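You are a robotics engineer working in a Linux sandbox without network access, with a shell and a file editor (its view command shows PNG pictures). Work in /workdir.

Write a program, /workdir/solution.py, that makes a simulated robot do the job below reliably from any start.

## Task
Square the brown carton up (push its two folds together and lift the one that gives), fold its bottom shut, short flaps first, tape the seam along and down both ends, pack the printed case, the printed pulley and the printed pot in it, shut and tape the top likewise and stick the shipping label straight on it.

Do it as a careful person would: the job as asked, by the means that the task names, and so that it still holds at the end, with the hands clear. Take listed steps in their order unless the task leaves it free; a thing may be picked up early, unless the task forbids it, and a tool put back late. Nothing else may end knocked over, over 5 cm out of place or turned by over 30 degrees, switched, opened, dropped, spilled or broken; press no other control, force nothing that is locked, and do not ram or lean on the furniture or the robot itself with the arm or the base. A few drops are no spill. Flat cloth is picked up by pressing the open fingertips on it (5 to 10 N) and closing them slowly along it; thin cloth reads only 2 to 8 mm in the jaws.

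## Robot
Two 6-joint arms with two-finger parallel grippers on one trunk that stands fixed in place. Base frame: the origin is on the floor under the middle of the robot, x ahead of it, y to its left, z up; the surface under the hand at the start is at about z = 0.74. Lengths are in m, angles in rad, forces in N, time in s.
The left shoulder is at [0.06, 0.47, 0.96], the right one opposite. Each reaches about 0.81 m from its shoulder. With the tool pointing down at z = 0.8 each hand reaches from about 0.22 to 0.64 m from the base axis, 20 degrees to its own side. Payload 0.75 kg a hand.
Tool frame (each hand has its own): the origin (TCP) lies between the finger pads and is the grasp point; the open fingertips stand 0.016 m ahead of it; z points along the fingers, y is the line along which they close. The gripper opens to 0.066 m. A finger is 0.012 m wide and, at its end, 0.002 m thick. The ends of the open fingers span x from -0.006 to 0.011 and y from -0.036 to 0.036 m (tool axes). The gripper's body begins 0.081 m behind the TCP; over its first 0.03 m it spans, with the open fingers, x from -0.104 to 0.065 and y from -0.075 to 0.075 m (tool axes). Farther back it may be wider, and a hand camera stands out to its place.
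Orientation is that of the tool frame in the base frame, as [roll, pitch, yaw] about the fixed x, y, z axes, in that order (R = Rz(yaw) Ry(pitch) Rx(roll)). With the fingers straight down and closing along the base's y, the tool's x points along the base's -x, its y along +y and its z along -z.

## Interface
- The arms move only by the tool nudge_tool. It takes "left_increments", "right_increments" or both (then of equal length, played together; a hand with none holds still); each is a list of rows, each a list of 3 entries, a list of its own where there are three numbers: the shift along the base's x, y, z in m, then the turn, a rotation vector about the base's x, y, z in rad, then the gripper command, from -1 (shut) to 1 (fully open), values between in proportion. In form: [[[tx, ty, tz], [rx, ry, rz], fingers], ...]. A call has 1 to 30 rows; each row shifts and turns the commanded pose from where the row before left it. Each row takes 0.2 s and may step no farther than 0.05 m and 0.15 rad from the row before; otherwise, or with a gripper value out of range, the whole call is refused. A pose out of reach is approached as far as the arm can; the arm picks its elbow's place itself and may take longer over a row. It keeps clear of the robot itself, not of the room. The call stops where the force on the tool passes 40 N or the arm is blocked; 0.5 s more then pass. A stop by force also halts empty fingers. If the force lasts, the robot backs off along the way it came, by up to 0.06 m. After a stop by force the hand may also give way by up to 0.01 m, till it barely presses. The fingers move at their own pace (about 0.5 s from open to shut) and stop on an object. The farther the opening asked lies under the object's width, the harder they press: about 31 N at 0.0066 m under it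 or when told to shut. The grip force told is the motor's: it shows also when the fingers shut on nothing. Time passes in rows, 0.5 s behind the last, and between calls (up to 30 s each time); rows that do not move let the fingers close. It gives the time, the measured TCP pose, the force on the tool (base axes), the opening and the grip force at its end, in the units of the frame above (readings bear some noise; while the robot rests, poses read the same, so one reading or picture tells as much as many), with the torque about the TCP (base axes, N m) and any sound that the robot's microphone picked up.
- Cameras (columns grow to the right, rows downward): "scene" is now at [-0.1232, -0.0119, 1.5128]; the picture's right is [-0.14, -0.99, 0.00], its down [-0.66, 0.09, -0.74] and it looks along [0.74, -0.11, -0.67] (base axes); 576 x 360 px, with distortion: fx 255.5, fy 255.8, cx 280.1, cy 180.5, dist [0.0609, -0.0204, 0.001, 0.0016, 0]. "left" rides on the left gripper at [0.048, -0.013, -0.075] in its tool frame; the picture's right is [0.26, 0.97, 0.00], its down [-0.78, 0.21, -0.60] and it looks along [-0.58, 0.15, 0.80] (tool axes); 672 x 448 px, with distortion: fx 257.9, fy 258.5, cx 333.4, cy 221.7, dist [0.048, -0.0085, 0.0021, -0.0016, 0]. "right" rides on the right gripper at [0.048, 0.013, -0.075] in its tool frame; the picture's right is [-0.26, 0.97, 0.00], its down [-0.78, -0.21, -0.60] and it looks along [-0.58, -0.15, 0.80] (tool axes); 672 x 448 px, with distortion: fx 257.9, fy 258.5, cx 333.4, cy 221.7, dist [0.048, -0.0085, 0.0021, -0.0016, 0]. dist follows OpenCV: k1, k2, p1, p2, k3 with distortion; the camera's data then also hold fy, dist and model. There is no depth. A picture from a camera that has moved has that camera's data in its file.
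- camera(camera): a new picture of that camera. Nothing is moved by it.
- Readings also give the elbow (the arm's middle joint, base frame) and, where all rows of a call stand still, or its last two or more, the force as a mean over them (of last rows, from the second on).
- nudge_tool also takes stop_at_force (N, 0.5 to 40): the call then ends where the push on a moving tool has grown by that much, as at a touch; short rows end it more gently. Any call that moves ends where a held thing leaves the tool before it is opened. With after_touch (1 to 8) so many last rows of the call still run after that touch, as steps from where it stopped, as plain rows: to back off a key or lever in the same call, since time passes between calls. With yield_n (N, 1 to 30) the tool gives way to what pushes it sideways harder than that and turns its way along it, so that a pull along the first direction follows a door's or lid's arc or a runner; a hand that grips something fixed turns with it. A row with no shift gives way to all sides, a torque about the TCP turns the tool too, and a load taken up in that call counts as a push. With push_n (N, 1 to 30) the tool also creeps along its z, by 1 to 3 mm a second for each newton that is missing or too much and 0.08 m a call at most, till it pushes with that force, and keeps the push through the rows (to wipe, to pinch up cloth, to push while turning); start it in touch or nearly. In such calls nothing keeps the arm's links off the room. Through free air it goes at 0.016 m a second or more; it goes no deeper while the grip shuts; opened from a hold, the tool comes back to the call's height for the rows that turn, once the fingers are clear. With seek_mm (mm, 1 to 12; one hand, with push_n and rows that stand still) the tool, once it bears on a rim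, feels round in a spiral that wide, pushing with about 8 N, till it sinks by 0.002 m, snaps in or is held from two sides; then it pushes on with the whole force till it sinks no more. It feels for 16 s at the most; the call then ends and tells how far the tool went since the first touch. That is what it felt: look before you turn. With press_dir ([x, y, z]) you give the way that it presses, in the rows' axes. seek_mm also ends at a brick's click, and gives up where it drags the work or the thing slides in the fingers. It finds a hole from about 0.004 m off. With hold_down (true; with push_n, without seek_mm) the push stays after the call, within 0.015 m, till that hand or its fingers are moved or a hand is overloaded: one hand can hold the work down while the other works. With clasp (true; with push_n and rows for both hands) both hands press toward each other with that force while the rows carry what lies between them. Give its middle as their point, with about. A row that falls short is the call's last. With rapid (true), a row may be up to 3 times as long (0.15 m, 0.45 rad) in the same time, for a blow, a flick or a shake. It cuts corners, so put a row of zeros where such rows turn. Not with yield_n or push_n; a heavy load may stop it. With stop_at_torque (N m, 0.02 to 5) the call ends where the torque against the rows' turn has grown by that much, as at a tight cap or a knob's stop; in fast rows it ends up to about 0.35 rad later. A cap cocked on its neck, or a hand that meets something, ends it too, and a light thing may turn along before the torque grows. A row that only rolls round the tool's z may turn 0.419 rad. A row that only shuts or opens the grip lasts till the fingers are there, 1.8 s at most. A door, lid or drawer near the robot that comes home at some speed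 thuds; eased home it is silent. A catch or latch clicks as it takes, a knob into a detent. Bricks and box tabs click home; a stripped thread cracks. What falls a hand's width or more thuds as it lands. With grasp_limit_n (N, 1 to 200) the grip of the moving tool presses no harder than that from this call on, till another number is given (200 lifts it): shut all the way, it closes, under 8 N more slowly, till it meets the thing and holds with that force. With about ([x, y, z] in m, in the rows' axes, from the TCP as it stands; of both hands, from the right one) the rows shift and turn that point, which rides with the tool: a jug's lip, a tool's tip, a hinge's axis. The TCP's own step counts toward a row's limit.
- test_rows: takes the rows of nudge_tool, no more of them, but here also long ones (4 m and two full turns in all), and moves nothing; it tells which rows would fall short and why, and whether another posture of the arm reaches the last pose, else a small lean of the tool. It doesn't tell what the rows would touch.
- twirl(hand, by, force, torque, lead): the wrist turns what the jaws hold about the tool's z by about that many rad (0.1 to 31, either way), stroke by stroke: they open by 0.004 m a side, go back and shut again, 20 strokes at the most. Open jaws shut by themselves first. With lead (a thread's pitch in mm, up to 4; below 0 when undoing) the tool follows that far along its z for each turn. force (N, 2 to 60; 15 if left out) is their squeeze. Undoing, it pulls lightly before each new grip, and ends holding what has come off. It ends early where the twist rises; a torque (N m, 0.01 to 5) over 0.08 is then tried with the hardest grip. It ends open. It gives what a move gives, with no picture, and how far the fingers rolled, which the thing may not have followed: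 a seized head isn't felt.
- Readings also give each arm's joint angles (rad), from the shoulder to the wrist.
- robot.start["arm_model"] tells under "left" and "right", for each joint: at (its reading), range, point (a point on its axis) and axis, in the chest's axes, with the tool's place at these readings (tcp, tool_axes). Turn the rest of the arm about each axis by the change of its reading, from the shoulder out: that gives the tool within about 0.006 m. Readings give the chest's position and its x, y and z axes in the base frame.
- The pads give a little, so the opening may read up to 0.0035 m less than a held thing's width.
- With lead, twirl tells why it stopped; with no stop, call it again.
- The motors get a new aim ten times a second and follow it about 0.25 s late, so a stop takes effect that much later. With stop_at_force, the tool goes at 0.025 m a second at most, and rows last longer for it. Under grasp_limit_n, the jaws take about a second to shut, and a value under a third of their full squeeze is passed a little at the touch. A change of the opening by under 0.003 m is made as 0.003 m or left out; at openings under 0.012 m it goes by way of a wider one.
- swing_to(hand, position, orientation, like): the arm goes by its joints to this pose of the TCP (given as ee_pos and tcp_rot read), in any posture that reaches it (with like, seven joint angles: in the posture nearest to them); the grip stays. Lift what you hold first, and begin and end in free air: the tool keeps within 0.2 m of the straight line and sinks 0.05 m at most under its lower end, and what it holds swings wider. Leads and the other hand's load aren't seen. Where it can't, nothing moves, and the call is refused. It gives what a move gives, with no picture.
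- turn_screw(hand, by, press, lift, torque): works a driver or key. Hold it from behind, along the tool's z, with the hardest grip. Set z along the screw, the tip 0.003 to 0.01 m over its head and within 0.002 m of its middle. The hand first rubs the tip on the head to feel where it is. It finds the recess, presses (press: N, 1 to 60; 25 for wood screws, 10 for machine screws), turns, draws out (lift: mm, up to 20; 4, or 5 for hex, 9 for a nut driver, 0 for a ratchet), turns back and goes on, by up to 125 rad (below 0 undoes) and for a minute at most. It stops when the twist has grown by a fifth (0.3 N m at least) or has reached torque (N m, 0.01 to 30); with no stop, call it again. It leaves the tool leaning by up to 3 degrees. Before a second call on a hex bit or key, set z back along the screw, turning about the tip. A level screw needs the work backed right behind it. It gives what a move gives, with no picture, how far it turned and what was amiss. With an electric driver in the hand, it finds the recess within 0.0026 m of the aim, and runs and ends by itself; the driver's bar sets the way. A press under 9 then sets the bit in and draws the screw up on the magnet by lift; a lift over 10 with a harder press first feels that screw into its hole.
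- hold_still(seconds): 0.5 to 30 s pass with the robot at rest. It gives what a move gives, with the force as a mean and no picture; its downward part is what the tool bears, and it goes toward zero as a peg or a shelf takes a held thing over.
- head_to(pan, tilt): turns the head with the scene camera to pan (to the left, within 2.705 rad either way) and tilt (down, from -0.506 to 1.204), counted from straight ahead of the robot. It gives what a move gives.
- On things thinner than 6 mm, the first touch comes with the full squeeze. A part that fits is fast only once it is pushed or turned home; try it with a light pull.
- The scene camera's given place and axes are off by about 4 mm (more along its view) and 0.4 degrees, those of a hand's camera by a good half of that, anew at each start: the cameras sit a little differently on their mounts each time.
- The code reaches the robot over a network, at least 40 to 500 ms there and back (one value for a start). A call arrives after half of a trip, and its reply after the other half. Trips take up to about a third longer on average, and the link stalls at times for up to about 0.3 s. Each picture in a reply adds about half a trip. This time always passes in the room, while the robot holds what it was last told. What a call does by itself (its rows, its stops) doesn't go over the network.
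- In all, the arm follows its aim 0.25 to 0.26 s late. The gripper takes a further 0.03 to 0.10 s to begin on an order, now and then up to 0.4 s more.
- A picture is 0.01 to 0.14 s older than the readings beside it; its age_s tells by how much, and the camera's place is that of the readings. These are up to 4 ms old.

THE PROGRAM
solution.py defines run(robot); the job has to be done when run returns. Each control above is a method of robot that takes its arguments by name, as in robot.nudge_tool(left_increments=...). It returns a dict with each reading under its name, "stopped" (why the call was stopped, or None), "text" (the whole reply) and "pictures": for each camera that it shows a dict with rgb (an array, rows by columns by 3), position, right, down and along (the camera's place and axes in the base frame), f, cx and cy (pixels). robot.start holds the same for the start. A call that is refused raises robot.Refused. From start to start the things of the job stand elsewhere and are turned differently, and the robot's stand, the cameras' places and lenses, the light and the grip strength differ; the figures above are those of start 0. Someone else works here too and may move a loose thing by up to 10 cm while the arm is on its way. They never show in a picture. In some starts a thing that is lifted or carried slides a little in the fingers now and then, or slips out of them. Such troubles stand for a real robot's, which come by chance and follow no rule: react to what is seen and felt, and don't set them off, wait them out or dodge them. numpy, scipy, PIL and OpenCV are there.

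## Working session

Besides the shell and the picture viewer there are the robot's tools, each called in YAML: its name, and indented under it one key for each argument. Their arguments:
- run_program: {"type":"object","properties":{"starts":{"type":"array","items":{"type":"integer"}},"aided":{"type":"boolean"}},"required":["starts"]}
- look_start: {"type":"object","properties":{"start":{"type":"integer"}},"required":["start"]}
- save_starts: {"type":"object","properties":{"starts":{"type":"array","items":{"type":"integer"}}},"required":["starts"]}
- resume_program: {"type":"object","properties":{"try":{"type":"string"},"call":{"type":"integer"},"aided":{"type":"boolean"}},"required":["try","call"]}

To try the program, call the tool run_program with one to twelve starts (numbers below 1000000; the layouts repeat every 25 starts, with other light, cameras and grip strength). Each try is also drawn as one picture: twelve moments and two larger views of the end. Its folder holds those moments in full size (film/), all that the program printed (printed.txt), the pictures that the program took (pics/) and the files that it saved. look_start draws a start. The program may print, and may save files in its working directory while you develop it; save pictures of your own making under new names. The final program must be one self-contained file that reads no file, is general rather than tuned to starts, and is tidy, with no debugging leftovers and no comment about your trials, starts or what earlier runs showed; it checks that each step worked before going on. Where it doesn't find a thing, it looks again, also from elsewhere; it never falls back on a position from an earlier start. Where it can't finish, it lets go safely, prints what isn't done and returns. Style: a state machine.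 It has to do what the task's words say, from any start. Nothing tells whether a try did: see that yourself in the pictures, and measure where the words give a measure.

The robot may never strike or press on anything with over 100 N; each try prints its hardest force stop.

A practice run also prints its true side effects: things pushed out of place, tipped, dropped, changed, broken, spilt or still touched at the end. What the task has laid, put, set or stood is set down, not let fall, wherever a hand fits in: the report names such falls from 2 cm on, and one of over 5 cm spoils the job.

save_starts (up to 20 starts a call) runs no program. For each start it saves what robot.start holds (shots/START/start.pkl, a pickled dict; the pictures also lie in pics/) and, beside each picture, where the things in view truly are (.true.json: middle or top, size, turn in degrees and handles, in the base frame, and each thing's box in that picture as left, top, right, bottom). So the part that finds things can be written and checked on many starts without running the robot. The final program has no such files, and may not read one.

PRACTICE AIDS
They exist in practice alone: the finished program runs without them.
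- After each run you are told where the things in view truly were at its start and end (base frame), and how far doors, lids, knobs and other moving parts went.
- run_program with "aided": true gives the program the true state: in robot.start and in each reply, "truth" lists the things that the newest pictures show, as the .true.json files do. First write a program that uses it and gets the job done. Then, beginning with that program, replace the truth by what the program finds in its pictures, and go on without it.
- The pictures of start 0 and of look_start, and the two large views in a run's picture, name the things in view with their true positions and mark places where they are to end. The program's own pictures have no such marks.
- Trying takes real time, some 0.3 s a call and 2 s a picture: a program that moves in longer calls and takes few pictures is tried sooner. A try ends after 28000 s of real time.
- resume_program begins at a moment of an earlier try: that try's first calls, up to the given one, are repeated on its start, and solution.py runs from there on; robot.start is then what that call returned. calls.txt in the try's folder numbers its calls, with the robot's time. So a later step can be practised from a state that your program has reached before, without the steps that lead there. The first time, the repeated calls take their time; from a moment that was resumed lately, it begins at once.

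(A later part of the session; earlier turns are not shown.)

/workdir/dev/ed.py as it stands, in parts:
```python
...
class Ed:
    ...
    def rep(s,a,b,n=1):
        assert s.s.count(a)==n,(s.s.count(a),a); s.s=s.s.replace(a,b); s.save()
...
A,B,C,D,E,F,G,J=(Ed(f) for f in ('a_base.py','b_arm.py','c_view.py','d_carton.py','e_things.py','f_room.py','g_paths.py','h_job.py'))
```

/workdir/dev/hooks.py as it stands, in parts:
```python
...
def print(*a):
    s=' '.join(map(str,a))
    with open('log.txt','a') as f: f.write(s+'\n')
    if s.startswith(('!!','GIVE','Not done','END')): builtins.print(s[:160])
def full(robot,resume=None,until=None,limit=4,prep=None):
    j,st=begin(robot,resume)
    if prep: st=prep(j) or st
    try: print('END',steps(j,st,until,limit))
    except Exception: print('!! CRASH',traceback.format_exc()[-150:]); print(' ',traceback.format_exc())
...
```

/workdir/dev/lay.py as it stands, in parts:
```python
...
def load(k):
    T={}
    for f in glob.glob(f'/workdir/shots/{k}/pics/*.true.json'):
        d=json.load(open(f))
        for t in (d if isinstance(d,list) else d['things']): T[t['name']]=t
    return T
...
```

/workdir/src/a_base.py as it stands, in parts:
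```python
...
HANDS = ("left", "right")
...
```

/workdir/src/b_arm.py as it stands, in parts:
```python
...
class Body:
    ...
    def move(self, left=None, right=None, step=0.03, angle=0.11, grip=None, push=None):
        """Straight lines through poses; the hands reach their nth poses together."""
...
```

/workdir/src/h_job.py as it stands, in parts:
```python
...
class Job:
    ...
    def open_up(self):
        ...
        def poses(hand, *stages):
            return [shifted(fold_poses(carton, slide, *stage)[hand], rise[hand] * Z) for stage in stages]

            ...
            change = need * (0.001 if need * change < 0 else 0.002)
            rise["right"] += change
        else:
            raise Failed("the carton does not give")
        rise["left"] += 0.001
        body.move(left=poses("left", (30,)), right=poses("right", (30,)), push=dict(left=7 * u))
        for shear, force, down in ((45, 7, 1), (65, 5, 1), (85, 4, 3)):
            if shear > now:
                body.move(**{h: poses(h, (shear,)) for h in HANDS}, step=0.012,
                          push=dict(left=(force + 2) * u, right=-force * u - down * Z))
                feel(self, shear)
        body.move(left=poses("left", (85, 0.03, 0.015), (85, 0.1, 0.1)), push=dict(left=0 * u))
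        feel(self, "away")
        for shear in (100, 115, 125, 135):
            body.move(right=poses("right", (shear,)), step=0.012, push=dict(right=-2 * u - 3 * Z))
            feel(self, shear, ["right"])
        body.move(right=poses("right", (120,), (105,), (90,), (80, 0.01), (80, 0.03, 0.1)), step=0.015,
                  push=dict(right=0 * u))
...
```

```bash
cd /workdir && for r in 122_start17 122_start21 122_start20 122_start19; do echo == $r; grep -n -m40 "" runs/$r/log.txt | sed -n 4,34p | cut -c1-170; done
```

```text
== 122_start17
4:#29 goal C[440 -70]y-90s2 0.1 0.862 
5:#34 check [0 0 0] -0.211 0.468  T:[487 -47 747] y-90 s2 u_z-0.01 v_z0.01
6:#39 see C[451 -69]y-88s2 0.523 
7:== #39 t=88 place_flat
8:#39 goal C[451 -69]y-88s2 0.1 1 
9:== #39 t=88 open_up
10:#44 check [-1  0  0] 0.23 0.491  T:[440 -66 745] y-90 s2 u_z-0.01 v_z-0.00
11:#48 touch l:lag[ 1 -1  5] F[-12  11  15] r:lag[3 3 3] F[-10  -5  12]  T:[440 -66 745] y-90 s2 u_z-0.01 v_z-0.00
12:#49 0.03 r:lag[ 0  0 -2] F[-3 -1 -6]  T:[440 -66 746] y-89 s2 u_z-0.01 v_z0.01
13:#50 0.022 r:lag[ 0  0 -1] F[-6 -2  0]  T:[440 -66 746] y-89 s2 u_z-0.01 v_z0.01
14:#51 0.014 r:lag[ 1 -1 -1] F[-8 -3  3]  T:[440 -66 746] y-89 s2 u_z-0.01 v_z0.01
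15:#52 0.008 r:lag[ 0 -1 -1] F[-7 -4  4]  T:[440 -64 746] y-88 s2 u_z-0.01 v_z0.01
16:#53 in l:lag[ 2 -1  4] F[-9 10 13] r:lag[ 1 -5  0] F[-9 -8  4]  T:[439 -60 746] y-88 s2 u_z-0.01 v_z0.01
17:#54 press l:lag[ 2 -2  4] F[-4 15 18] r:lag[ 3 -5 -1] F[-10 -23   4]  T:[440 -59 746] y-88 s2 u_z-0.01 v_z0.01
18:#55 given 0.0142 l:lag[ 2 -1  4] F[-5 14 19] r:lag[3 2 7] F[ -1 -15   1]  T:[440 -48 785] y-88 s34 u_z-0.01 v_z0.00
19:#57 45 l:lag[ 3  3 -1] F[-11  21   2] r:lag[2 2 7] F[ -2 -11   2]  T:[442 -76 798] y-88 s46 u_z-0.01 v_z-0.00
20:!! FAILED 58 open_up an arm was stopped: stopped in row 3 (left hand): the force on the tool passed its limit at 40 N (the readings are from after the stop); the comma
21:== #58 t=119 recover
22:  #62>> heard: thud
23:== #67 t=137 take_stock
24:#68 feeder [ 677 -204  815] 1.05 None 
25:#69 see C[487 -44]y-96s22 0.48 
26:#69 see C[489 -44]y-96s20 0.488 
27:== #69 t=137 open_up
28:!! FAILED 69 open_up the right arm cannot reach there
29:== #69 t=137 recover
30:== #76 t=157 take_stock
31:#77 feeder [ 677 -204  815] 1.05 None 
32:#78 see C[488 -44]y-96s21 0.486 
33:#78 see C[489 -44]y-96s20 0.486 
34:== #78 t=157 open_up
== 122_start21
4:#29 goal C[ 410 -100]y-95s2 0.1 0.857 
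5:#35 check [0 0 0] 0.23 0.443  T:[ 430 -101  747] y-93 s2 u_z-0.00 v_z-0.01
6:#40 see C[409 -94]y-92s2 0.443 
7:== #40 t=90 open_up
8:#44 check [0 0 0] -0.211 0.423  T:[412 -99 747] y-93 s2 u_z-0.00 v_z-0.01
9:#49 touch l:lag[ 1 -3  6] F[-11  11  15] r:lag[ 1 -2  4] F[-13  -9  22]  T:[412 -99 747] y-93 s2 u_z-0.00 v_z-0.01
10:#50 0.03 r:lag[-2  0 -1] F[-2  0 -6]  T:[412 -99 747] y-93 s2 u_z-0.00 v_z-0.01
11:#51 0.022 r:lag[1 0 1] F[-8 -3  3]  T:[412 -99 747] y-93 s2 u_z-0.00 v_z-0.01
12:#52 0.014 r:lag[-1  0 -2] F[-8 -4  4]  T:[412 -98 747] y-93 s2 u_z-0.00 v_z-0.01
13:#53 0.008 r:lag[ 0  0 -1] F[-6 -3  3]  T:[412 -92 747] y-92 s2 u_z-0.00 v_z-0.01
14:#54 in l:lag[ 2 -3  6] F[-11  12  17] r:lag[ 2 -5 -2] F[-8 -9  4]  T:[412 -88 747] y-92 s2 u_z-0.00 v_z-0.01
15:#55 press l:lag[ 3 -2  6] F[-3 14 19] r:lag[ 3 -5 -2] F[ -9 -23   4]  T:[413 -87 747] y-92 s2 u_z-0.00 v_z-0.01
16:#56 given 0.0136 l:lag[ 3 -3  6] F[-4 14 18] r:lag[3 0 5] F[ -3 -17   0]  T:[414 -77 784] y-92 s32 u_z-0.00 v_z-0.00
17:#58 45 l:lag[ 5  3 -1] F[-10  24   2] r:lag[2 3 6] F[ -3 -12   1]  T:[ 415 -103  797] y-92 s45 u_z-0.00 v_z-0.00
18:!! FAILED 59 open_up an arm was stopped: stopped in row 3 (left hand): the force on the tool passed its limit at 40 N (the readings are from after the stop); the comma
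19:== #59 t=119 recover
20:== #68 t=136 take_stock
21:#69 feeder [ 620 -231  815] 1.02 None 
22:#70 see C[382 -66]y-88s2 0.459 
23:#70 see C[366 -64]y-89s16 0.481 
24:== #70 t=136 open_up
25:#73 check [ 0 -2  0] -0.652 0.457  T:[369 -66 764] y-90 s16 u_z-0.00 v_z-0.00
26:#77 touch l:lag[ 0 -2  3] F[-8  9 12] r:lag[ 0 -2 -2] F[ 2 -1  4]  T:[369 -66 764] y-90 s16 u_z-0.00 v_z-0.00
27:#78 0.03 r:lag[-1  0 -1] F[-8 -4  4]  T:[369 -66 764] y-90 s16 u_z-0.00 v_z-0.00
28:#79 0.022 r:lag[0 1 0] F[-8 -4  4]  T:[369 -66 764] y-90 s16 u_z-0.00 v_z-0.00
29:#80 0.014 r:lag[-1  0 -1] F[-7 -4  2]  T:[369 -66 764] y-90 s16 u_z-0.00 v_z-0.00
30:#81 0.008 r:lag[ 0 -1 -1] F[-7 -4  4]  T:[369 -63 764] y-89 s16 u_z-0.00 v_z-0.00
31:#82 in l:lag[ 0 -1  3] F[-8  9 16] r:lag[ 1 -4 -1] F[-7 -9  4]  T:[369 -57 765] y-89 s17 u_z-0.01 v_z-0.00
32:#84 45 l:lag[ 1  1 -1] F[-8 21  2] r:lag[3 2 7] F[ -1 -11   2]  T:[369 -77 798] y-89 s46 u_z-0.00 v_z-0.00
33:#85 65 l:lag[ 1  2 -1] F[3 8 5] r:lag[4 1 7] F[ -6 -13   8]  T:[370 -90 812] y-89 s65 u_z-0.01 v_z0.00
34:#86 85 l:lag[2 2 0] F[3 7 4] r:lag[3 2 9] F[ -5 -11  14]  T:[370 -90 821] y-90 s85 u_z-0.03 v_z0.00
== 122_start20
4:#29 goal C[418 -87]y-108s2 0.07 1 
5:== #29 t=44 open_up
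6:#35 check [0 0 0] -0.211 0.451  T:[411 -82 747] y-108 s2 u_z-0.00 v_z-0.01
7:#40 touch l:lag[2 1 6] F[-8  6  7] r:lag[ 1 -2  4] F[-10 -10  22]  T:[411 -82 747] y-108 s2 u_z-0.00 v_z-0.01
8:#41 0.03 r:lag[0 0 1] F[-1 -1 -6]  T:[411 -82 747] y-108 s2 u_z-0.00 v_z-0.01
9:#42 0.022 r:lag[-1  1  1] F[-6 -4  4]  T:[411 -82 747] y-108 s2 u_z-0.00 v_z-0.01
10:#43 0.014 r:lag[ 0 -1  1] F[-6 -4  4]  T:[411 -82 747] y-108 s2 u_z-0.00 v_z-0.01
11:#44 0.008 r:lag[0 0 0] F[-6 -4  5]  T:[413 -76 747] y-108 s2 u_z-0.00 v_z-0.01
12:#45 in l:lag[4 1 6] F[-6  5  9] r:lag[ 2 -4 -1] F[ -9 -10   9]  T:[416 -70 747] y-108 s2 u_z-0.00 v_z-0.01
13:#46 press l:lag[6 3 6] F[-6 16 12] r:lag[ 3 -2 -1] F[-11 -22   9]  T:[418 -69 747] y-108 s2 u_z-0.00 v_z-0.01
14:#47 given 0.0138 l:lag[6 2 7] F[-5 14 10] r:lag[4 3 4] F[ -4 -12  -3]  T:[423 -59 784] y-107 s32 u_z-0.00 v_z-0.00
15:#49 45 l:lag[ 3  6 -1] F[-10  25   1] r:lag[4 2 4] F[-10 -17   7]  T:[414 -75 797] y-107 s44 u_z-0.01 v_z-0.00
16:#50 65 l:lag[ 4  6 -1] F[7 8 2] r:lag[3 2 7] F[ -8 -13  10]  T:[412 -77 812] y-108 s64 u_z-0.02 v_z0.00
17:#51 85 l:lag[1 2 0] F[5 5 1] r:lag[ 4  3 10] F[-6 -8 12]  T:[413 -72 822] y-108 s87 u_z-0.04 v_z-0.00
18:#52 away l:lag[-1  2 -4] F[13 -6 -4] r:lag[ 3  5 11] F[-6 -8 14]  T:[410 -71 819] y-106 s85 u_z0.00 v_z-0.00
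19:#53 100 r:lag[ 3  5 10] F[-4 -7 12]  T:[416 -51 817] y-106 s100 u_z0.00 v_z0.00
20:#54 115 r:lag[ 2  7 11] F[-4 -5 10]  T:[421 -33 811] y-106 s116 u_z-0.00 v_z0.00
21:#55 125 r:lag[-2  6  1] F[-10 -11   2]  T:[418 -31 798] y-106 s133 u_z0.00 v_z0.00
22:#56 135 r:lag[ 1  1 14] F[-12 -18  16]  T:[427 -18 796] y-107 s135 u_z0.00 v_z0.00
23:#57 off r:lag[ 0  0 -2] F[ 0  1 -6]  T:[ 396 -112  818] y-107 s81 u_z-0.00 v_z0.00
24:#59 see C[ 399 -111]y-107s78 0.503  T:[ 396 -113  819] y-107 s81 u_z-0.01 v_z0.00
25:== #59 t=107 stand_up
26:#59 goal C[380 -50]y-30s78  T:[ 396 -113  819] y-107 s81 u_z-0.01 v_z0.00
27:#65 check [0 0 0] 0.23 0.416  T:[ 396 -112  818] y-107 s81 u_z-0.00 v_z0.00
28:#67 0.0038 l:lag[-1 -4  6] F[-1  2  6]  T:[ 396 -114  817] y-107 s80 u_z-0.00 v_z-0.00 B0/-0/0/-7
29:#68 lift l:lag[ 0  1 -8] F[-1  1 -8]  T:[ 396 -108  866] y-106 s80 u_z-0.00 v_z-0.29
30:#69 lift l:lag[-1  1 -5] F[-1  5 -2]  T:[392 -91 914] y-87 s80 u_z-0.01 v_z-0.57
31:#70 lift l:lag[-1  0 -3] F[-5 11 -1]  T:[385 -72 916] y-61 s80 u_z0.01 v_z-0.87
32:#71 lift l:lag[ 0  0 -5] F[  7 -12  -1]  T:[377 -44 890] y-30 s80 u_z-0.00 v_z-1.00
33:#72 lift l:lag[ 2  1 12] F[-2  1 11]  T:[378 -46 867] y-30 s80 u_z0.00 v_z-1.00
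34:#79 see C[384 -49]y-30s81 0.539  T:[378 -42 867] y-33 s90 u_z0.00 v_z-1.00
== 122_start19
4:#29 goal C[380   0]y-95s2 0.1 0.801 
5:#35 check [-1 -2  0] 1.11 0.476  T:[413  30 747] y-94 s2 u_z-0.01 v_z0.01
6:#40 see C[385   2]y-96s2 0.568 
7:== #40 t=85 open_up
8:#45 check [0 0 0] -0.211 0.558  T:[386   3 745] y-96 s2 u_z-0.01 v_z0.00
9:#50 touch l:lag[ 1 -1  5] F[-11  10  17] r:lag[3 0 3] F[-7 -8 13]  T:[386   3 745] y-96 s2 u_z-0.01 v_z0.00
10:#51 0.03 r:lag[-1  0 -1] F[-2 -2 -6]  T:[386   3 745] y-96 s2 u_z-0.01 v_z0.00
11:#52 0.022 r:lag[0 0 1] F[-7 -6  3]  T:[386   3 746] y-96 s2 u_z-0.01 v_z-0.00
12:#53 0.014 r:lag[0 0 2] F[-7 -5  4]  T:[386   3 747] y-96 s2 u_z-0.01 v_z0.00
13:#54 0.008 r:lag[-1  0  0] F[-6 -6  4]  T:[386   5 747] y-96 s2 u_z-0.01 v_z0.00
14:#55 in l:lag[ 3 -2  5] F[-9  9 15] r:lag[-2 -1 -1] F[-6 -7  4]  T:[387  14 746] y-96 s2 u_z-0.01 v_z-0.00
15:#56 press l:lag[ 3 -1  5] F[-4 15 19] r:lag[ 1 -1 -1] F[-10 -24   8]  T:[388  14 746] y-96 s2 u_z-0.01 v_z0.00
16:#57 given 0.0114 l:lag[ 2 -2  5] F[-4 13 19] r:lag[4 2 4] F[ -3 -16   1]  T:[389  24 783] y-96 s32 u_z-0.01 v_z0.01
17:#59 45 l:lag[ 2  2 -1] F[-7 21  2] r:lag[3 2 4] F[ -7 -16   7]  T:[385  -4 796] y-96 s44 u_z-0.01 v_z0.00
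18:#60 65 l:lag[3 3 0] F[ 4 13  7] r:lag[4 2 6] F[ -7 -14   8]  T:[384 -16 813] y-96 s64 u_z-0.02 v_z0.00
19:#61 85 l:lag[2 1 0] F[3 9 4] r:lag[ 3  4 11] F[ -4 -12  13]  T:[383 -16 822] y-97 s85 u_z-0.03 v_z0.00
20:#62 away l:lag[-1 -1 -2] F[ 8 -3 -5] r:lag[ 4  5 10] F[ -3 -10  14]  T:[380 -15 819] y-95 s84 u_z-0.00 v_z0.00
21:#63 100 r:lag[ 3  4 12] F[-4 -9 13]  T:[383   4 818] y-95 s99 u_z-0.00 v_z-0.00
22:#64 115 r:lag[ 2  7 14] F[-3 -6 11]  T:[384  24 812] y-95 s115 u_z0.00 v_z-0.00
23:#65 125 r:lag[-4  5 -1] F[ -9 -15   2]  T:[378  23 798] y-95 s134 u_z0.00 v_z-0.00
24:#66 135 r:lag[ 1  1 15] F[-12 -23  15]  T:[384  38 797] y-95 s135 u_z0.00 v_z-0.00
25:#67 off r:lag[ 0  1 -3] F[ 1  1 -5]  T:[373 -56 819] y-95 s83 u_z-0.00 v_z0.00
26:#69 see C[370 -54]y-95s82 0.595 
27:== #69 t=139 stand_up
28:#69 goal C[380 -50]y-30s82 
29:#73 check [-3  1  0] 0.23 0.487  T:[373 -56 818] y-95 s83 u_z0.00 v_z0.00
30:#75 0.0038 l:lag[ 2 -3  9] F[-1  2  6]  T:[372 -58 818] y-95 s82 u_z-0.00 v_z-0.00 B0/0/0/-7
31:#76 lift l:lag[ 1  1 -2] F[-1  2 -7]  T:[370 -54 871] y-95 s82 u_z-0.00 v_z-0.28
32:#77 lift l:lag[-1  0 -3] F[-2  7 -2]  T:[373 -53 916] y-79 s82 u_z-0.01 v_z-0.57
33:#78 lift l:lag[ 0  2 -1] F[-5 12 -4]  T:[378 -49 918] y-57 s82 u_z0.00 v_z-0.86
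34:#79 lift l:lag[ 1  1 -3] F[  6 -12  -2]  T:[383 -46 894] y-30 s82 u_z-0.00 v_z-1.00
```

```bash
cd /workdir && grep -n "^ *5[6-9] \|^5[6-9]" runs/122_start17/calls.txt | cut -c1-260; cat > /tmp/a.py <<'E'
import pickle,sys,numpy as np
np.set_printoptions(precision=2,suppress=True,linewidth=200)
for r in sys.argv[1:]:
    f=open(f'/workdir/runs/{r}/log.pkl','rb'); L=[]
    try:
        while 1: L.append(pickle.load(f))
    except EOFError: pass
    print(r)
    L=[l for l in L if l[0]=='left']
    ks=[k for k,l in enumerate(L[:70]) if l[3][1]>19]
    for l in L[ks[0]-2:ks[0]+4]: print(l[1][0],l[2],l[3],l[4],l[5])
E
python3 /tmp/a.py 122_start17 122_start21 122_start20 122_start19
```

```text
56:56 116.5 s nudge_tool
57:57 118.0 s nudge_tool
58:58 119.4 s nudge_tool
59:59 121.0 s nudge_tool
122_start17
[0.44 0.12 0.76] [-0.61  0.72  1.58 -0.46  0.69  1.24] [-4.2, 14.9, 18.4] [0.32, 0.93, -0.23] [-1.  1. -1. -1. -1.  1.]
[0.44 0.12 0.76] [-0.6   0.72  1.58 -0.48  0.69  1.25] [-4.8, 14.4, 18.8] [0.44, 0.74, -0.24] [-1.  1. -1. -1. -1.  1.]
[0.44 0.1  0.77] [-0.62  0.74  1.54 -0.45  0.7   1.2 ] [-11.3, 21.0, 3.8] [-0.01, -0.23, 0.11] [-1.  1. -1.  1.  1. -1.]
[0.44 0.07 0.77] [-0.67  0.79  1.45 -0.42  0.74  1.13] [-11.2, 21.2, 2.5] [0.02, -0.43, 0.09] [-1.  1. -1.  1.  1. -1.]
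[0.45 0.08 0.77] [-0.66  0.79  1.45 -0.54  0.69  1.22] [5.0, -3.1, -3.0] [0.02, 0.25, -0.06] [0. 0. 0. 0. 0. 0.]
[0.45 0.08 0.81] [-0.66  0.73  1.45 -0.49  0.75  1.18] [3.6, -1.2, -7.5] [-0.08, -0.23, 0.12] [ 0.  -1.   0.5  1.   1.  -1. ]
122_start21
[0.42 0.09 0.76] [-0.69  0.72  1.59 -0.47  0.65  1.22] [-2.9, 13.6, 19.1] [0.46, 0.77, -0.25] [-1.  1. -1. -1. -1.  1.]
[0.42 0.09 0.76] [-0.69  0.72  1.59 -0.47  0.65  1.22] [-3.7, 13.9, 17.9] [0.46, 0.86, -0.28] [-1.  1. -1. -1. -1.  1.]
[0.42 0.07 0.77] [-0.7   0.73  1.55 -0.43  0.67  1.17] [-10.2, 24.5, 7.2] [0.11, -0.1, -0.15] [-1.  1. -1.  1.  1. -1.]
[0.41 0.04 0.77] [-0.74  0.78  1.46 -0.41  0.7   1.1 ] [-9.8, 23.9, 2.2] [-0.03, -0.34, 0.09] [-1.  1. -1.  1.  1. -1.]
[0.43 0.05 0.77] [-0.74  0.79  1.47 -0.56  0.64  1.23] [-4.7, 5.6, -4.7] [0.04, -0.18, 0.02] [0. 0. 0. 0. 0. 0.]
[0.42 0.05 0.81] [-0.74  0.73  1.47 -0.52  0.69  1.18] [6.3, -4.0, -8.0] [-0.12, -0.21, 0.08] [ 0.   -1.    0.82  1.    1.   -1.  ]
122_start20
[0.47 0.1  0.76] [-0.58  0.92  1.17 -0.37  1.04  1.42] [-6.2, 15.6, 11.9] [-0.01, -0.01, 0.08] [ 1.  1. -1. -1. -1.  1.]
[0.47 0.1  0.76] [-0.58  0.92  1.16 -0.37  1.04  1.42] [-4.6, 13.7, 10.1] [0.09, -0.07, 0.03] [ 1.  1. -1. -1. -1.  1.]
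[0.46 0.08 0.78] [-0.6   0.93  1.15 -0.36  1.05  1.4 ] [-7.6, 20.3, 0.7] [-0.13, -0.25, 0.1] [-1.    0.25 -1.    1.    1.   -1.  ]
[0.45 0.06 0.77] [-0.63  0.95  1.12 -0.36  1.05  1.36] [-9.7, 24.7, 0.6] [-0.14, -0.28, 0.15] [-1.  1. -1.  1.  1. -1.]
[0.45 0.05 0.77] [-0.61  0.96  1.15 -0.62  1.02  1.55] [6.7, 8.3, 1.8] [0.28, 0.22, -0.33] [ 1.  1.  1. -1. -1.  1.]
[0.44 0.04 0.77] [-0.58  1.    1.16 -0.9   1.04  1.76] [5.2, 5.3, 1.0] [0.12, -0.4, 0.39] [ 1.  1.  1. -1.  1.  1.]
122_start19
[0.4  0.19 0.76] [-0.52  0.59  1.86 -0.55  0.63  1.62] [-4.5, 13.1, 19.4] [0.37, 0.67, -0.33] [-1.  1. -1. -1. -1.  1.]
[0.4  0.17 0.77] [-0.56  0.59  1.85 -0.53  0.63  1.57] [-6.6, 17.8, 1.7] [0.08, -0.28, 0.16] [-1.    0.85 -1.    1.    1.   -1.  ]
[0.39 0.14 0.77] [-0.61  0.62  1.79 -0.5   0.64  1.49] [-7.3, 21.3, 2.5] [0.04, -0.3, 0.0] [-1.  1. -1.  1.  1. -1.]
[0.39 0.12 0.76] [-0.59  0.66  1.8  -0.9   0.63  1.85] [3.6, 12.8, 7.2] [0.29, -0.19, -0.22] [ 1.  1.  1. -1.  1.  1.]
[0.38 0.1  0.76] [-0.57  0.72  1.8  -1.28  0.71  2.2 ] [3.0, 9.2, 3.6] [0.31, -0.17, -0.12] [ 1.  1.  1. -1.  1.  1.]
[0.4  0.21 0.87] [-0.34  0.39  1.97 -1.01  0.92  2.07] [8.2, -3.2, -4.8] [0.07, -0.18, 0.2] [ 1. -1.  1.  1.  1. -1.]
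```

```bash
cd /workdir && cat dev/build.sh && cat dev/ed.py && python3 - <<'E'
exec(open('/workdir/dev/ed.py').read())
J.rep('''                body.move(**{h: poses(h, (shear,)) for h in HANDS}, step=0.012,
                          push=dict(left=(force + 2) * u''','''                body.move(**{h: poses(h, (shear,)) for h in HANDS}, step=0.007, angle=0.03,
                          push=dict(left=(force + 2) * u''')
E
cat > /tmp/x.py <<'E'
def run(robot): full(robot,('122_start17',39),'stand_up',0)
E
dev/build.sh /tmp/x.py
```

```text
#!/bin/bash
cd /workdir; cat src/*.py dev/hooks.py "$@" > solution.py; python3 -m py_compile solution.py
import re
class Ed:
    def __init__(s,f): s.f='/workdir/src/'+f; s.s=open(s.f).read()
    def rep(s,a,b,n=1):
        assert s.s.count(a)==n,(s.s.count(a),a); s.s=s.s.replace(a,b); s.save()
    def method(s,name,new):
        m=re.search(r'    def %s\(self.*?(?=\n    def |\n\n\n|\Z)'%name,s.s,re.S); assert m,name
        s.s=s.s[:m.start()]+new.rstrip('\n')+('\n' if m.group().endswith('\n') else '')+s.s[m.end():]; s.save()
    def func(s,name,new):
        m=re.search(r'^def %s\(.*?(?=\n\n\n|\Z)'%name,s.s,re.S|re.M); assert m,name
        s.s=s.s[:m.start()]+new.rstrip('\n')+('\n' if m.end()==len(s.s) else '')+s.s[m.end():]; s.save()
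    def save(s): open(s.f,'w').write(s.s)
A,B,C,D,E,F,G,J=(Ed(f) for f in ('a_base.py','b_arm.py','c_view.py','d_carton.py','e_things.py','f_room.py','g_paths.py','h_job.py'))
```

resume_program:
  try: "runs/122_start17"
  call: 39
  aided: true

```text
start 17: the program ran to its end; ended at 143 s after 30 calls; force stops 0; side effects: none; picture: runs/123_start17/film.png
truly, at the start (base frame, m): brown carton middle [0.487, 0.028, 0.742], turned -90.0 degrees; printed case middle [0.452, 0.44, 0.763], turned -142.0 degrees; brown carton inside top [0.442, 0.028, 0.818], turned -90.0 degrees; printed pulley middle [0.503, 0.36, 0.764], turned -148.0 degrees; printed pot middle [0.554, 0.28, 0.769], turned -148.0 degrees; shipping label middle [0.658, -0.211, 0.815], turned -103.0 degrees; brown carton back bottom flap middle [0.398, -0.122, 0.751], turned to 0.0 degrees (shut 90.0, open 0.0); brown carton front bottom flap middle [0.398, 0.028, 0.742], turned to 0.0 degrees (shut 90.0, open 0.0); brown carton left bottom flap middle [0.402, 0.063, 0.748], turned to 0.0 degrees (shut 90.0, open 0.0); brown carton back wall middle [0.487, -0.122, 0.751], turned to 178.0 degrees (shut 90.0, open 0.0); brown carton left wall middle [0.487, 0.063, 0.748], turned to 2.0 degrees (shut 90.0, open 0.0); brown carton back top flap middle [0.576, -0.122, 0.751], turned to 0.0 degrees (shut 90.0, open 0.0); brown carton front top flap middle [0.576, 0.028, 0.742], turned to 0.0 degrees (shut 90.0, open 0.0); brown carton left top flap middle [0.572, 0.063, 0.748], turned to 0.0 degrees (shut 90.0, open 0.0); parts board middle [0.503, 0.36, 0.744], turned -148.0 degrees; label feeder middle [0.683, -0.217, 0.777], turned -103.0 degrees
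truly, at the end (base frame, m): brown carton middle [0.442, -0.114, 0.742], turned -87.0 degrees; printed case middle [0.452, 0.44, 0.763], turned -142.0 degrees; printed pulley middle [0.503, 0.36, 0.764], turned -148.0 degrees; printed pot middle [0.554, 0.28, 0.769], turned -148.0 degrees; shipping label middle [0.658, -0.211, 0.815], turned -103.0 degrees; brown carton right bottom flap middle [0.363, -0.241, 0.817], turned to -0.0 degrees (shut 90.0, open 0.0); brown carton back bottom flap middle [0.354, -0.141, 0.894], turned to 0.0 degrees (shut 90.0, open 0.0); brown carton right wall middle [0.448, -0.237, 0.818], turned to 81.4 degrees (shut 90.0, open 0.0); brown carton back wall middle [0.443, -0.136, 0.894], turned to 98.6 degrees (shut 90.0, open 0.0)
truly, parts that move: brown carton back bottom flap turns from 90 (shut) to 0 (open) degrees: 0 at the start, 0 to 0 on the way, 0 at the end; brown carton front bottom flap turns from 90 (shut) to 0 (open) degrees: 0 at the start, 0 to 0.4 on the way, 0.3 at the end; brown carton left bottom flap turns from 90 (shut) to 0 (open) degrees: 0 at the start, 0 to 0 on the way, 0 at the end; brown carton back wall turns from 90 (shut) to 0 (open) degrees: 178 at the start, 45 to 178 on the way, 98.6 at the end; brown carton left wall turns from 90 (shut) to 0 (open) degrees: 2 at the start, 2 to 135 on the way, 81.4 at the end; brown carton back top flap turns from 90 (shut) to 0 (open) degrees: 0 at the start, 0 to 0 on the way, 0 at the end; brown carton front top flap turns from 90 (shut) to 0 (open) degrees: 0 at the start, 0 to 0.3 on the way, 0.3 at the end; brown carton left top flap turns from 90 (shut) to 0 (open) degrees: 0 at the start, 0 to 0 on the way, 0 at the end
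END stand_up
```

```bash
cd /workdir && cat runs/*/log.txt runs/*/printed.txt 2>/dev/null | grep -o "stopped in row.*" | sed -E 's/row [0-9]+/row N/; s/[0-9]+ N/X N/' | cut -c1-330 | sort | uniq -c | sort -rn | head -20; grep -n "FAILED" runs/1[01]*/log.txt runs/12*/log.txt | cut -c1-150
```

```text
     32 stopped in row N (right hand): the force on the tool passed its limit at X N (the readings are from after the stop); the commanded pose is now the measured one
     27 stopped in row N (left hand): the force on the tool passed its limit at X N (the readings are from after the stop); the commanded pose is now the measured one
     11 stopped in row N (right hand): the held thing left the tool; the commanded pose is now the measured one
     10 stopped in row N (right hand): the force on the tool passed its limit at X N (the readings are from after the stop); 
      8 stopped in row N (left hand): the force on the tool passed its limit at X N (the readings are from after the stop);
      3 stopped in row N (right hand): the force on the tool passed its limit at X N (the readings are from after the stop); t
      3 stopped in row N (left hand): the force on the tool passed its limit at X N (the readings are from after the stop); th
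      2 stopped in row N (right hand): the force on the tool passed its limit at X N (the readings are from after the stop)
      2 stopped in row N (right hand): the arm was blocked; the commanded pose is now the measured one
      2 stopped in row N (left hand): the force on the tool passed its limit at X N (the readings are from after the stop); t
      1 stopped in row N (right hand): the force on the tool passed its limit at X N (the readings are from after the stop); the commanded pose is now the measured one 58.2 0.9
      1 stopped in row N (right hand): the force on the tool passed its limit at X N (the readings are from after the stop); the commanded pose is now the measured one 53.0 1.6
      1 stopped in row N (right hand): the force on the tool passed its limit at X N (the readings are from after the stop);
      1 stopped in row N (right hand): the force on the tool passed its limit at X N (the readings are from after the stop) (hand on the other arm); the commanded pose is now the measured one
      1 stopped in row N (right hand): the force on the tool passed its limit at X N (the readings are from after th
      1 stopped in row N (right hand): the force on the tool changed by as much as was asked; the commanded pose now lies on the row's line, as far along as the tool got 36.1 1.1
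      1 stopped in row N (right hand): the force on the tool changed by as much as was asked; the commanded pose now lies on the row's line, as far along as the tool got
      1 stopped in row N (right hand): the arm w
      1 stopped in row N (left hand): the force on the tool passed its limit at X N (the readings are from after the stop)
      1 stopped in row N (left hand): the force 
runs/104_start0/log.txt:21:!! FAILED 63 open_up the carton does not give
runs/104_start0/log.txt:79:!! FAILED 160 take_gun the tape gun is not under the hand
runs/104_start0/log.txt:96:!! FAILED 195 take_gun the tape gun is not under the hand
runs/104_start0/log.txt:113:!! FAILED 230 take_gun the tape gun is not under the hand
runs/104_start0/log.txt:130:!! FAILED 264 take_gun the tape gun is not under the hand
runs/104_start1/log.txt:26:!! FAILED 58 open_up the carton is not to be seen as it should be
runs/104_start1/log.txt:64:!! FAILED 114 place_open the left arm cannot reach there
runs/104_start1/log.txt:71:!! FAILED 123 place_open the left arm cannot reach there
runs/104_start1/log.txt:78:!! FAILED 132 place_open the left arm cannot reach there
runs/104_start1/log.txt:85:!! FAILED 141 place_open the left arm cannot reach there
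runs/104_start2/log.txt:38:!! FAILED 86 place_open the left arm cannot reach there
runs/104_start2/log.txt:45:!! FAILED 95 place_open the left arm cannot reach there
runs/104_start2/log.txt:52:!! FAILED 104 place_open the left arm cannot reach there
runs/104_start2/log.txt:59:!! FAILED 113 place_open the left arm cannot reach there
runs/104_start2/log.txt:66:!! FAILED 122 place_open the left arm cannot reach there
runs/104_start3/log.txt:21:!! FAILED 59 open_up the carton does not give
runs/104_start4/log.txt:7:!! FAILED 37 open_up an arm was stopped: stopped in row 1 (right hand): the force on the tool passed its limit at 40 N (the 
runs/104_start4/log.txt:43:!! FAILED 92 stand_up it found no way there; nothing moved
runs/104_start4/log.txt:50:!! FAILED 102 place_open the left arm cannot reach there
runs/104_start4/log.txt:57:!! FAILED 111 place_open the left arm cannot reach there
runs/104_start4/log.txt:64:!! FAILED 120 place_open the left arm cannot reach there
runs/104_start5/log.txt:38:!! FAILED 83 stand_up the carton is not to be seen as it should be
runs/104_start5/log.txt:44:!! FAILED 92 take_stock the carton is not to be seen as it should be
runs/104_start5/log.txt:50:!! FAILED 101 take_stock the carton is not to be seen as it should be
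runs/104_start5/log.txt:56:!! FAILED 110 take_stock the carton is not to be seen as it should be
runs/104_start5/log.txt:62:!! FAILED 119 take_stock the carton is not to be seen as it should be
runs/105_start0/log.txt:109:!! FAILED 188 put_gun the right arm cannot follow its path
runs/105_start0/log.txt:112:!! FAILED 192 put_gun the right arm cannot follow its path
runs/105_start0/log.txt:115:!! FAILED 196 put_gun the right arm cannot follow its path
runs/105_start0/log.txt:118:!! FAILED 200 put_gun the right arm cannot follow its path
runs/105_start0/log.txt:121:!! FAILED 204 put_gun the right arm cannot follow its path
runs/105_start2/log.txt:30:!! FAILED 69 stand_up it found no way there; nothing moved
runs/105_start2/log.txt:38:!! FAILED 79 stand_up it found no way there; nothing moved
runs/105_start2/log.txt:46:!! FAILED 89 stand_up it found no way there; nothing moved
runs/105_start2/log.txt:54:!! FAILED 99 stand_up it found no way there; nothing moved
runs/105_start2/log.txt:62:!! FAILED 109 stand_up it found no way there; nothing moved
runs/105_start3/log.txt:28:!! FAILED 56 stand_up it found no way there; nothing moved
runs/105_start3/log.txt:36:!! FAILED 66 stand_up it found no way there; nothing moved
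runs/105_start3/log.txt:44:!! FAILED 76 stand_up it found no way there; nothing moved
runs/105_start3/log.txt:52:!! FAILED 86 stand_up it found no way there; nothing moved
runs/105_start3/log.txt:60:!! FAILED 96 stand_up it found no way there; nothing moved
runs/105_start4/log.txt:28:!! FAILED 59 stand_up it found no way there; nothing moved
runs/105_start4/log.txt:36:!! FAILED 69 stand_up it found no way there; nothing moved
runs/105_start4/log.txt:44:!! FAILED 79 stand_up it found no way there; nothing moved
runs/105_start4/log.txt:52:!! FAILED 89 stand_up it found no way there; nothing moved
runs/105_start4/log.txt:60:!! FAILED 99 stand_up it found no way there; nothing moved
runs/105_start5/log.txt:31:!! FAILED 70 stand_up it found no way there; nothing moved
runs/105_start5/log.txt:39:!! FAILED 80 stand_up it found no way there; nothing moved
runs/105_start5/log.txt:47:!! FAILED 90 stand_up it found no way there; nothing moved
runs/105_start5/log.txt:55:!! FAILED 100 stand_up it found no way there; nothing moved
runs/105_start5/log.txt:63:!! FAILED 110 stand_up it found no way there; nothing moved
runs/107_start1/log.txt:65:!! FAILED 146 aim_gun the right arm cannot follow its path
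runs/107_start1/log.txt:67:!! FAILED 146 recover the right arm cannot follow its path
runs/107_start1/log.txt:69:!! FAILED 146 recover the right arm cannot follow its path
runs/107_start1/log.txt:71:!! FAILED 146 recover the right arm cannot follow its path
runs/107_start1/log.txt:73:!! FAILED 146 recover the right arm cannot follow its path
runs/107_start2/log.txt:6:!! FAILED 29 open_up the right arm cannot reach there
runs/107_start2/log.txt:51:!! FAILED 99 fold_short the right arm cannot follow its path
runs/107_start2/log.txt:75:!! FAILED 147 aim_gun the right arm cannot follow its path
runs/107_start2/log.txt:77:!! FAILED 147 recover the right arm cannot follow its path
runs/107_start2/log.txt:79:!! FAILED 147 recover the right arm cannot follow its path
runs/107_start4/log.txt:44:!! FAILED 91 fold_short the left arm cannot follow its path
runs/107_start4/log.txt:314:!! FAILED 502 turn_over the left arm cannot reach there
runs/107_start4/log.txt:320:!! FAILED 511 turn_over the left arm cannot reach there
runs/107_start4/log.txt:326:!! FAILED 520 turn_over the left arm cannot reach there
runs/107_start4/log.txt:332:!! FAILED 529 turn_over the left arm cannot reach there
runs/107_start5/log.txt:241:!! FAILED 408 tape_second_half an arm was stopped: stopped in row 7 (right hand): the force on the tool passed its limit a
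runs/107_start5/log.txt:244:!! FAILED 413 put_gun an arm was stopped: stopped in row 3 (right hand): the force on the tool passed its limit at 40 N (t
runs/107_start5/log.txt:247:!! FAILED 418 put_gun an arm was stopped: stopped in row 3 (right hand): the force on the tool passed its limit at 40 N (t
runs/107_start5/log.txt:250:!! FAILED 423 put_gun an arm was stopped: stopped in row 3 (right hand): the force on the tool passed its limit at 40 N (t
runs/107_start5/log.txt:253:!! FAILED 428 put_gun an arm was stopped: stopped in row 3 (right hand): the force on the tool passed its limit at 40 N (t
runs/108_start1/log.txt:109:!! FAILED 182 put_gun an arm was stopped: stopped in row 30 (right hand): the held thing left the tool; the commanded pose
runs/108_start1/log.txt:126:!! FAILED 213 take_gun the tape gun is not under the hand
runs/108_start1/log.txt:142:!! FAILED 242 take_gun the tape gun is not under the hand
runs/108_start1/log.txt:158:!! FAILED 271 take_gun the tape gun is not under the hand
runs/108_start1/log.txt:174:!! FAILED 302 take_gun the tape gun is not under the hand
runs/108_start2/log.txt:53:!! FAILED 127 fold_long an arm was stopped: stopped in row 4 (left hand): the force on the tool passed its limit at 47 N (t
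runs/108_start2/log.txt:62:!! FAILED 144 fold_long an arm was stopped: stopped in row 4 (left hand): the force on the tool passed its limit at 44 N (t
runs/108_start2/log.txt:70:!! FAILED 162 fold_long an arm was stopped: stopped in row 5 (left hand): the force on the tool passed its limit at 45 N (t
runs/108_start2/log.txt:78:!! FAILED 180 fold_long an arm was stopped: stopped in row 5 (left hand): the force on the tool passed its limit at 43 N (t
runs/108_start2/log.txt:89:!! FAILED 207 fold_long an arm was stopped: stopped in row 6 (left hand): the force on the tool passed its limit at 44 N (t
runs/108_start4/log.txt:196:!! FAILED 376 aim_gun the tape gun's roller is not where it should be
runs/108_start5/log.txt:40:!! FAILED 82 stand_up an arm was stopped: out of reach
runs/108_start5/log.txt:47:!! FAILED 96 place_flat an arm was stopped: stopped in row 2 (left hand): the force on the tool passed its limit at 42 N (t
runs/108_start5/log.txt:54:!! FAILED 105 open_up the left arm cannot reach there
runs/108_start5/log.txt:60:!! FAILED 114 place_flat there is no place for the carton within reach
runs/108_start5/log.txt:66:!! FAILED 123 place_flat there is no place for the carton within reach
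runs/108_start6/log.txt:126:!! FAILED 232 turn_over the carton has slipped from the hands
runs/108_start6/log.txt:136:!! FAILED 250 turn_over the carton has slipped from the hands
runs/108_start6/log.txt:146:!! FAILED 267 turn_over the carton has slipped from the hands
runs/108_start6/log.txt:156:!! FAILED 282 turn_over the carton has slipped from the hands
runs/108_start6/log.txt:166:!! FAILED 300 turn_over the carton has slipped from the hands
runs/108_start7/log.txt:62:!! FAILED 128 take_gun an arm was stopped: stopped in row 1 (right hand): the held thing left the tool; the commanded pose 
runs/108_start7/log.txt:114:!! FAILED 208 tape_second_half the right arm cannot follow its path
runs/108_start7/log.txt:257:!! FAILED 487 fold_long an arm was stopped: stopped in row 3 (left hand): the force on the tool passed its limit at 40 N (
runs/108_start7/log.txt:265:!! FAILED 505 fold_long an arm was stopped: stopped in row 5 (left hand): the force on the tool passed its limit at 44 N (
runs/108_start7/log.txt:274:!! FAILED 526 fold_long an arm was stopped: stopped in row 5 (right hand): the force on the tool passed its limit at 40 N 
runs/109_start1/log.txt:23:!! FAILED 59 open_up an arm was stopped: stopped in row 17 (right hand): the force on the tool passed its limit at 40 N (th
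runs/109_start1/log.txt:97:!! FAILED 188 tape_first_half the tape gun's roller is not where it should be
runs/109_start1/log.txt:142:!! FAILED 267 tape_first_half the roller does not come over the edge
runs/109_start1/log.txt:186:!! FAILED 346 tape_first_half the roller does not come over the edge
runs/109_start1/log.txt:302:!! FAILED 536 tape_first_half the tape gun's roller is not where it should be
runs/109_start2/log.txt:23:!! FAILED 56 open_up an arm was stopped: stopped in row 16 (right hand): the force on the tool passed its limit at 40 N (th
runs/109_start2/log.txt:38:!! FAILED 81 stand_up the left arm falls short of its path
runs/109_start2/log.txt:104:!! FAILED 188 tape_first_half the tape gun's roller is not where it should be
runs/109_start2/log.txt:217:!! FAILED 374 tape_first_half the tape gun's roller is not where it should be
runs/109_start2/log.txt:265:!! FAILED 456 tape_first_half the tape gun's roller is not where it should be
runs/109_start5/log.txt:26:!! FAILED 68 open_up an arm was stopped: stopped in row 14 (right hand): the force on the tool passed its limit at 40 N (th
runs/109_start5/log.txt:122:!! FAILED 216 put_gun an arm was stopped: stopped in row 3 (right hand): the force on the tool passed its limit at 40 N (t
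runs/109_start5/log.txt:125:!! FAILED 221 put_gun the right arm cannot follow its path
runs/109_start5/log.txt:128:!! FAILED 225 put_gun the right arm cannot follow its path
runs/109_start5/log.txt:131:!! FAILED 229 put_gun the right arm cannot follow its path
runs/109_start6/log.txt:30:!! FAILED 80 open_up an arm was stopped: stopped in row 18 (right hand): the force on the tool passed its limit at 40 N (th
runs/109_start6/log.txt:101:!! FAILED 189 tape_first_half the tape gun's roller is not where it should be
runs/109_start6/log.txt:195:!! FAILED 346 turn_over the carton has slipped from the hands
runs/109_start8/log.txt:35:!! FAILED 73 open_up an arm was stopped: stopped in row 18 (right hand): the force on the tool passed its limit at 40 N (th
runs/109_start9/log.txt:23:!! FAILED 57 open_up an arm was stopped: stopped in row 2 (right hand): the force on the tool passed its limit at 40 N (the
runs/109_start9/log.txt:84:!! FAILED 156 tape_first_half an arm was stopped: stopped in row 5 (right hand): the arm was blocked; the commanded pose is
runs/109_start9/log.txt:361:!! FAILED 641 fold_long the carton is not to be seen as it should be
runs/109_start9/log.txt:599:!! FAILED 1024 tape_first_half the tape gun's roller is not where it should be
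runs/112_start13/log.txt:18:!! FAILED 55 open_up an arm was stopped: stopped in row 3 (left hand): the force on the tool passed its limit at 40 N (the
runs/112_start14/log.txt:806:!! FAILED 1131 take_gun the right arm cannot reach there
runs/112_start14/log.txt:822:!! FAILED 1160 take_gun the right arm cannot reach there
runs/112_start16/log.txt:8:!! FAILED 39 open_up an arm was stopped: stopped in row 1 (right hand): the force on the tool passed its limit at 42 N (the
runs/112_start16/log.txt:154:!! FAILED 237 put_gun an arm was stopped: stopped in row 1 (right hand): the held thing left the tool; the commanded pose
runs/112_start16/log.txt:258:!! FAILED 373 put_gun an arm was stopped: stopped in row 30 (right hand): the held thing left the tool; the commanded pos
runs/112_start16/log.txt:275:!! FAILED 404 take_gun the tape gun is not under the hand
runs/117_start18/log.txt:28:!! FAILED 67 open_up the carton is not to be seen as it should be
runs/117_start18/log.txt:72:!! FAILED 137 fold_short an arm was stopped: stopped in row 3 (left hand): the force on the tool passed its limit at 41 N 
runs/117_start18/log.txt:373:!! FAILED 590 take_gun an arm was stopped: stopped in row 1 (right hand): the held thing left the tool; the commanded pos
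runs/117_start18/log.txt:483:!! FAILED 751 take_label the feeder has been moved
runs/117_start18/log.txt:494:!! FAILED 767 take_label the feeder has been moved
runs/117_start22/log.txt:176:!! FAILED 304 pick_part the pulley is not under the hand
runs/122_start17/log.txt:20:!! FAILED 58 open_up an arm was stopped: stopped in row 3 (left hand): the force on the tool passed its limit at 40 N (the
runs/122_start17/log.txt:28:!! FAILED 69 open_up the right arm cannot reach there
runs/122_start17/log.txt:35:!! FAILED 78 open_up the right arm cannot reach there
runs/122_start17/log.txt:42:!! FAILED 87 open_up the right arm cannot reach there
runs/122_start17/log.txt:49:!! FAILED 96 open_up the right arm cannot reach there
runs/122_start19/log.txt:306:!! FAILED 499 take_label the right arm cannot reach there
runs/122_start19/log.txt:315:!! FAILED 509 take_label the right arm cannot reach there
runs/122_start19/log.txt:324:!! FAILED 519 take_label the right arm cannot reach there
runs/122_start19/log.txt:333:!! FAILED 529 take_label the right arm cannot reach there
runs/122_start19/log.txt:342:!! FAILED 539 take_label the right arm cannot reach there
runs/122_start21/log.txt:18:!! FAILED 59 open_up an arm was stopped: stopped in row 3 (left hand): the force on the tool passed its limit at 40 N (the
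runs/122_start23/log.txt:326:!! FAILED 502 tape_second_half the roller does not go over the edge
runs/122_start23/log.txt:424:!! FAILED 640 put_gun an arm was stopped: stopped in row 13 (right hand): the force on the tool passed its limit at 40 N 
runs/122_start24/log.txt:315:!! FAILED 532 lay_label the carton has been moved
runs/122_start24/log.txt:320:!! FAILED 534 lay_label the carton is not to be seen as it should be
runs/122_start24/log.txt:329:!! FAILED 554 lay_label an arm was stopped: stopped in row 4 (right hand): the force on the tool passed its limit at 40 N
runs/122_start24/log.txt:331:!! FAILED 558 recover an arm was stopped: stopped in row 2 (left hand): the force on the tool passed its limit at 40 N (t
runs/122_start24/log.txt:333:!! FAILED 562 recover an arm was stopped: stopped in row 3 (left hand): the force on the tool passed its limit at 40 N (t
```

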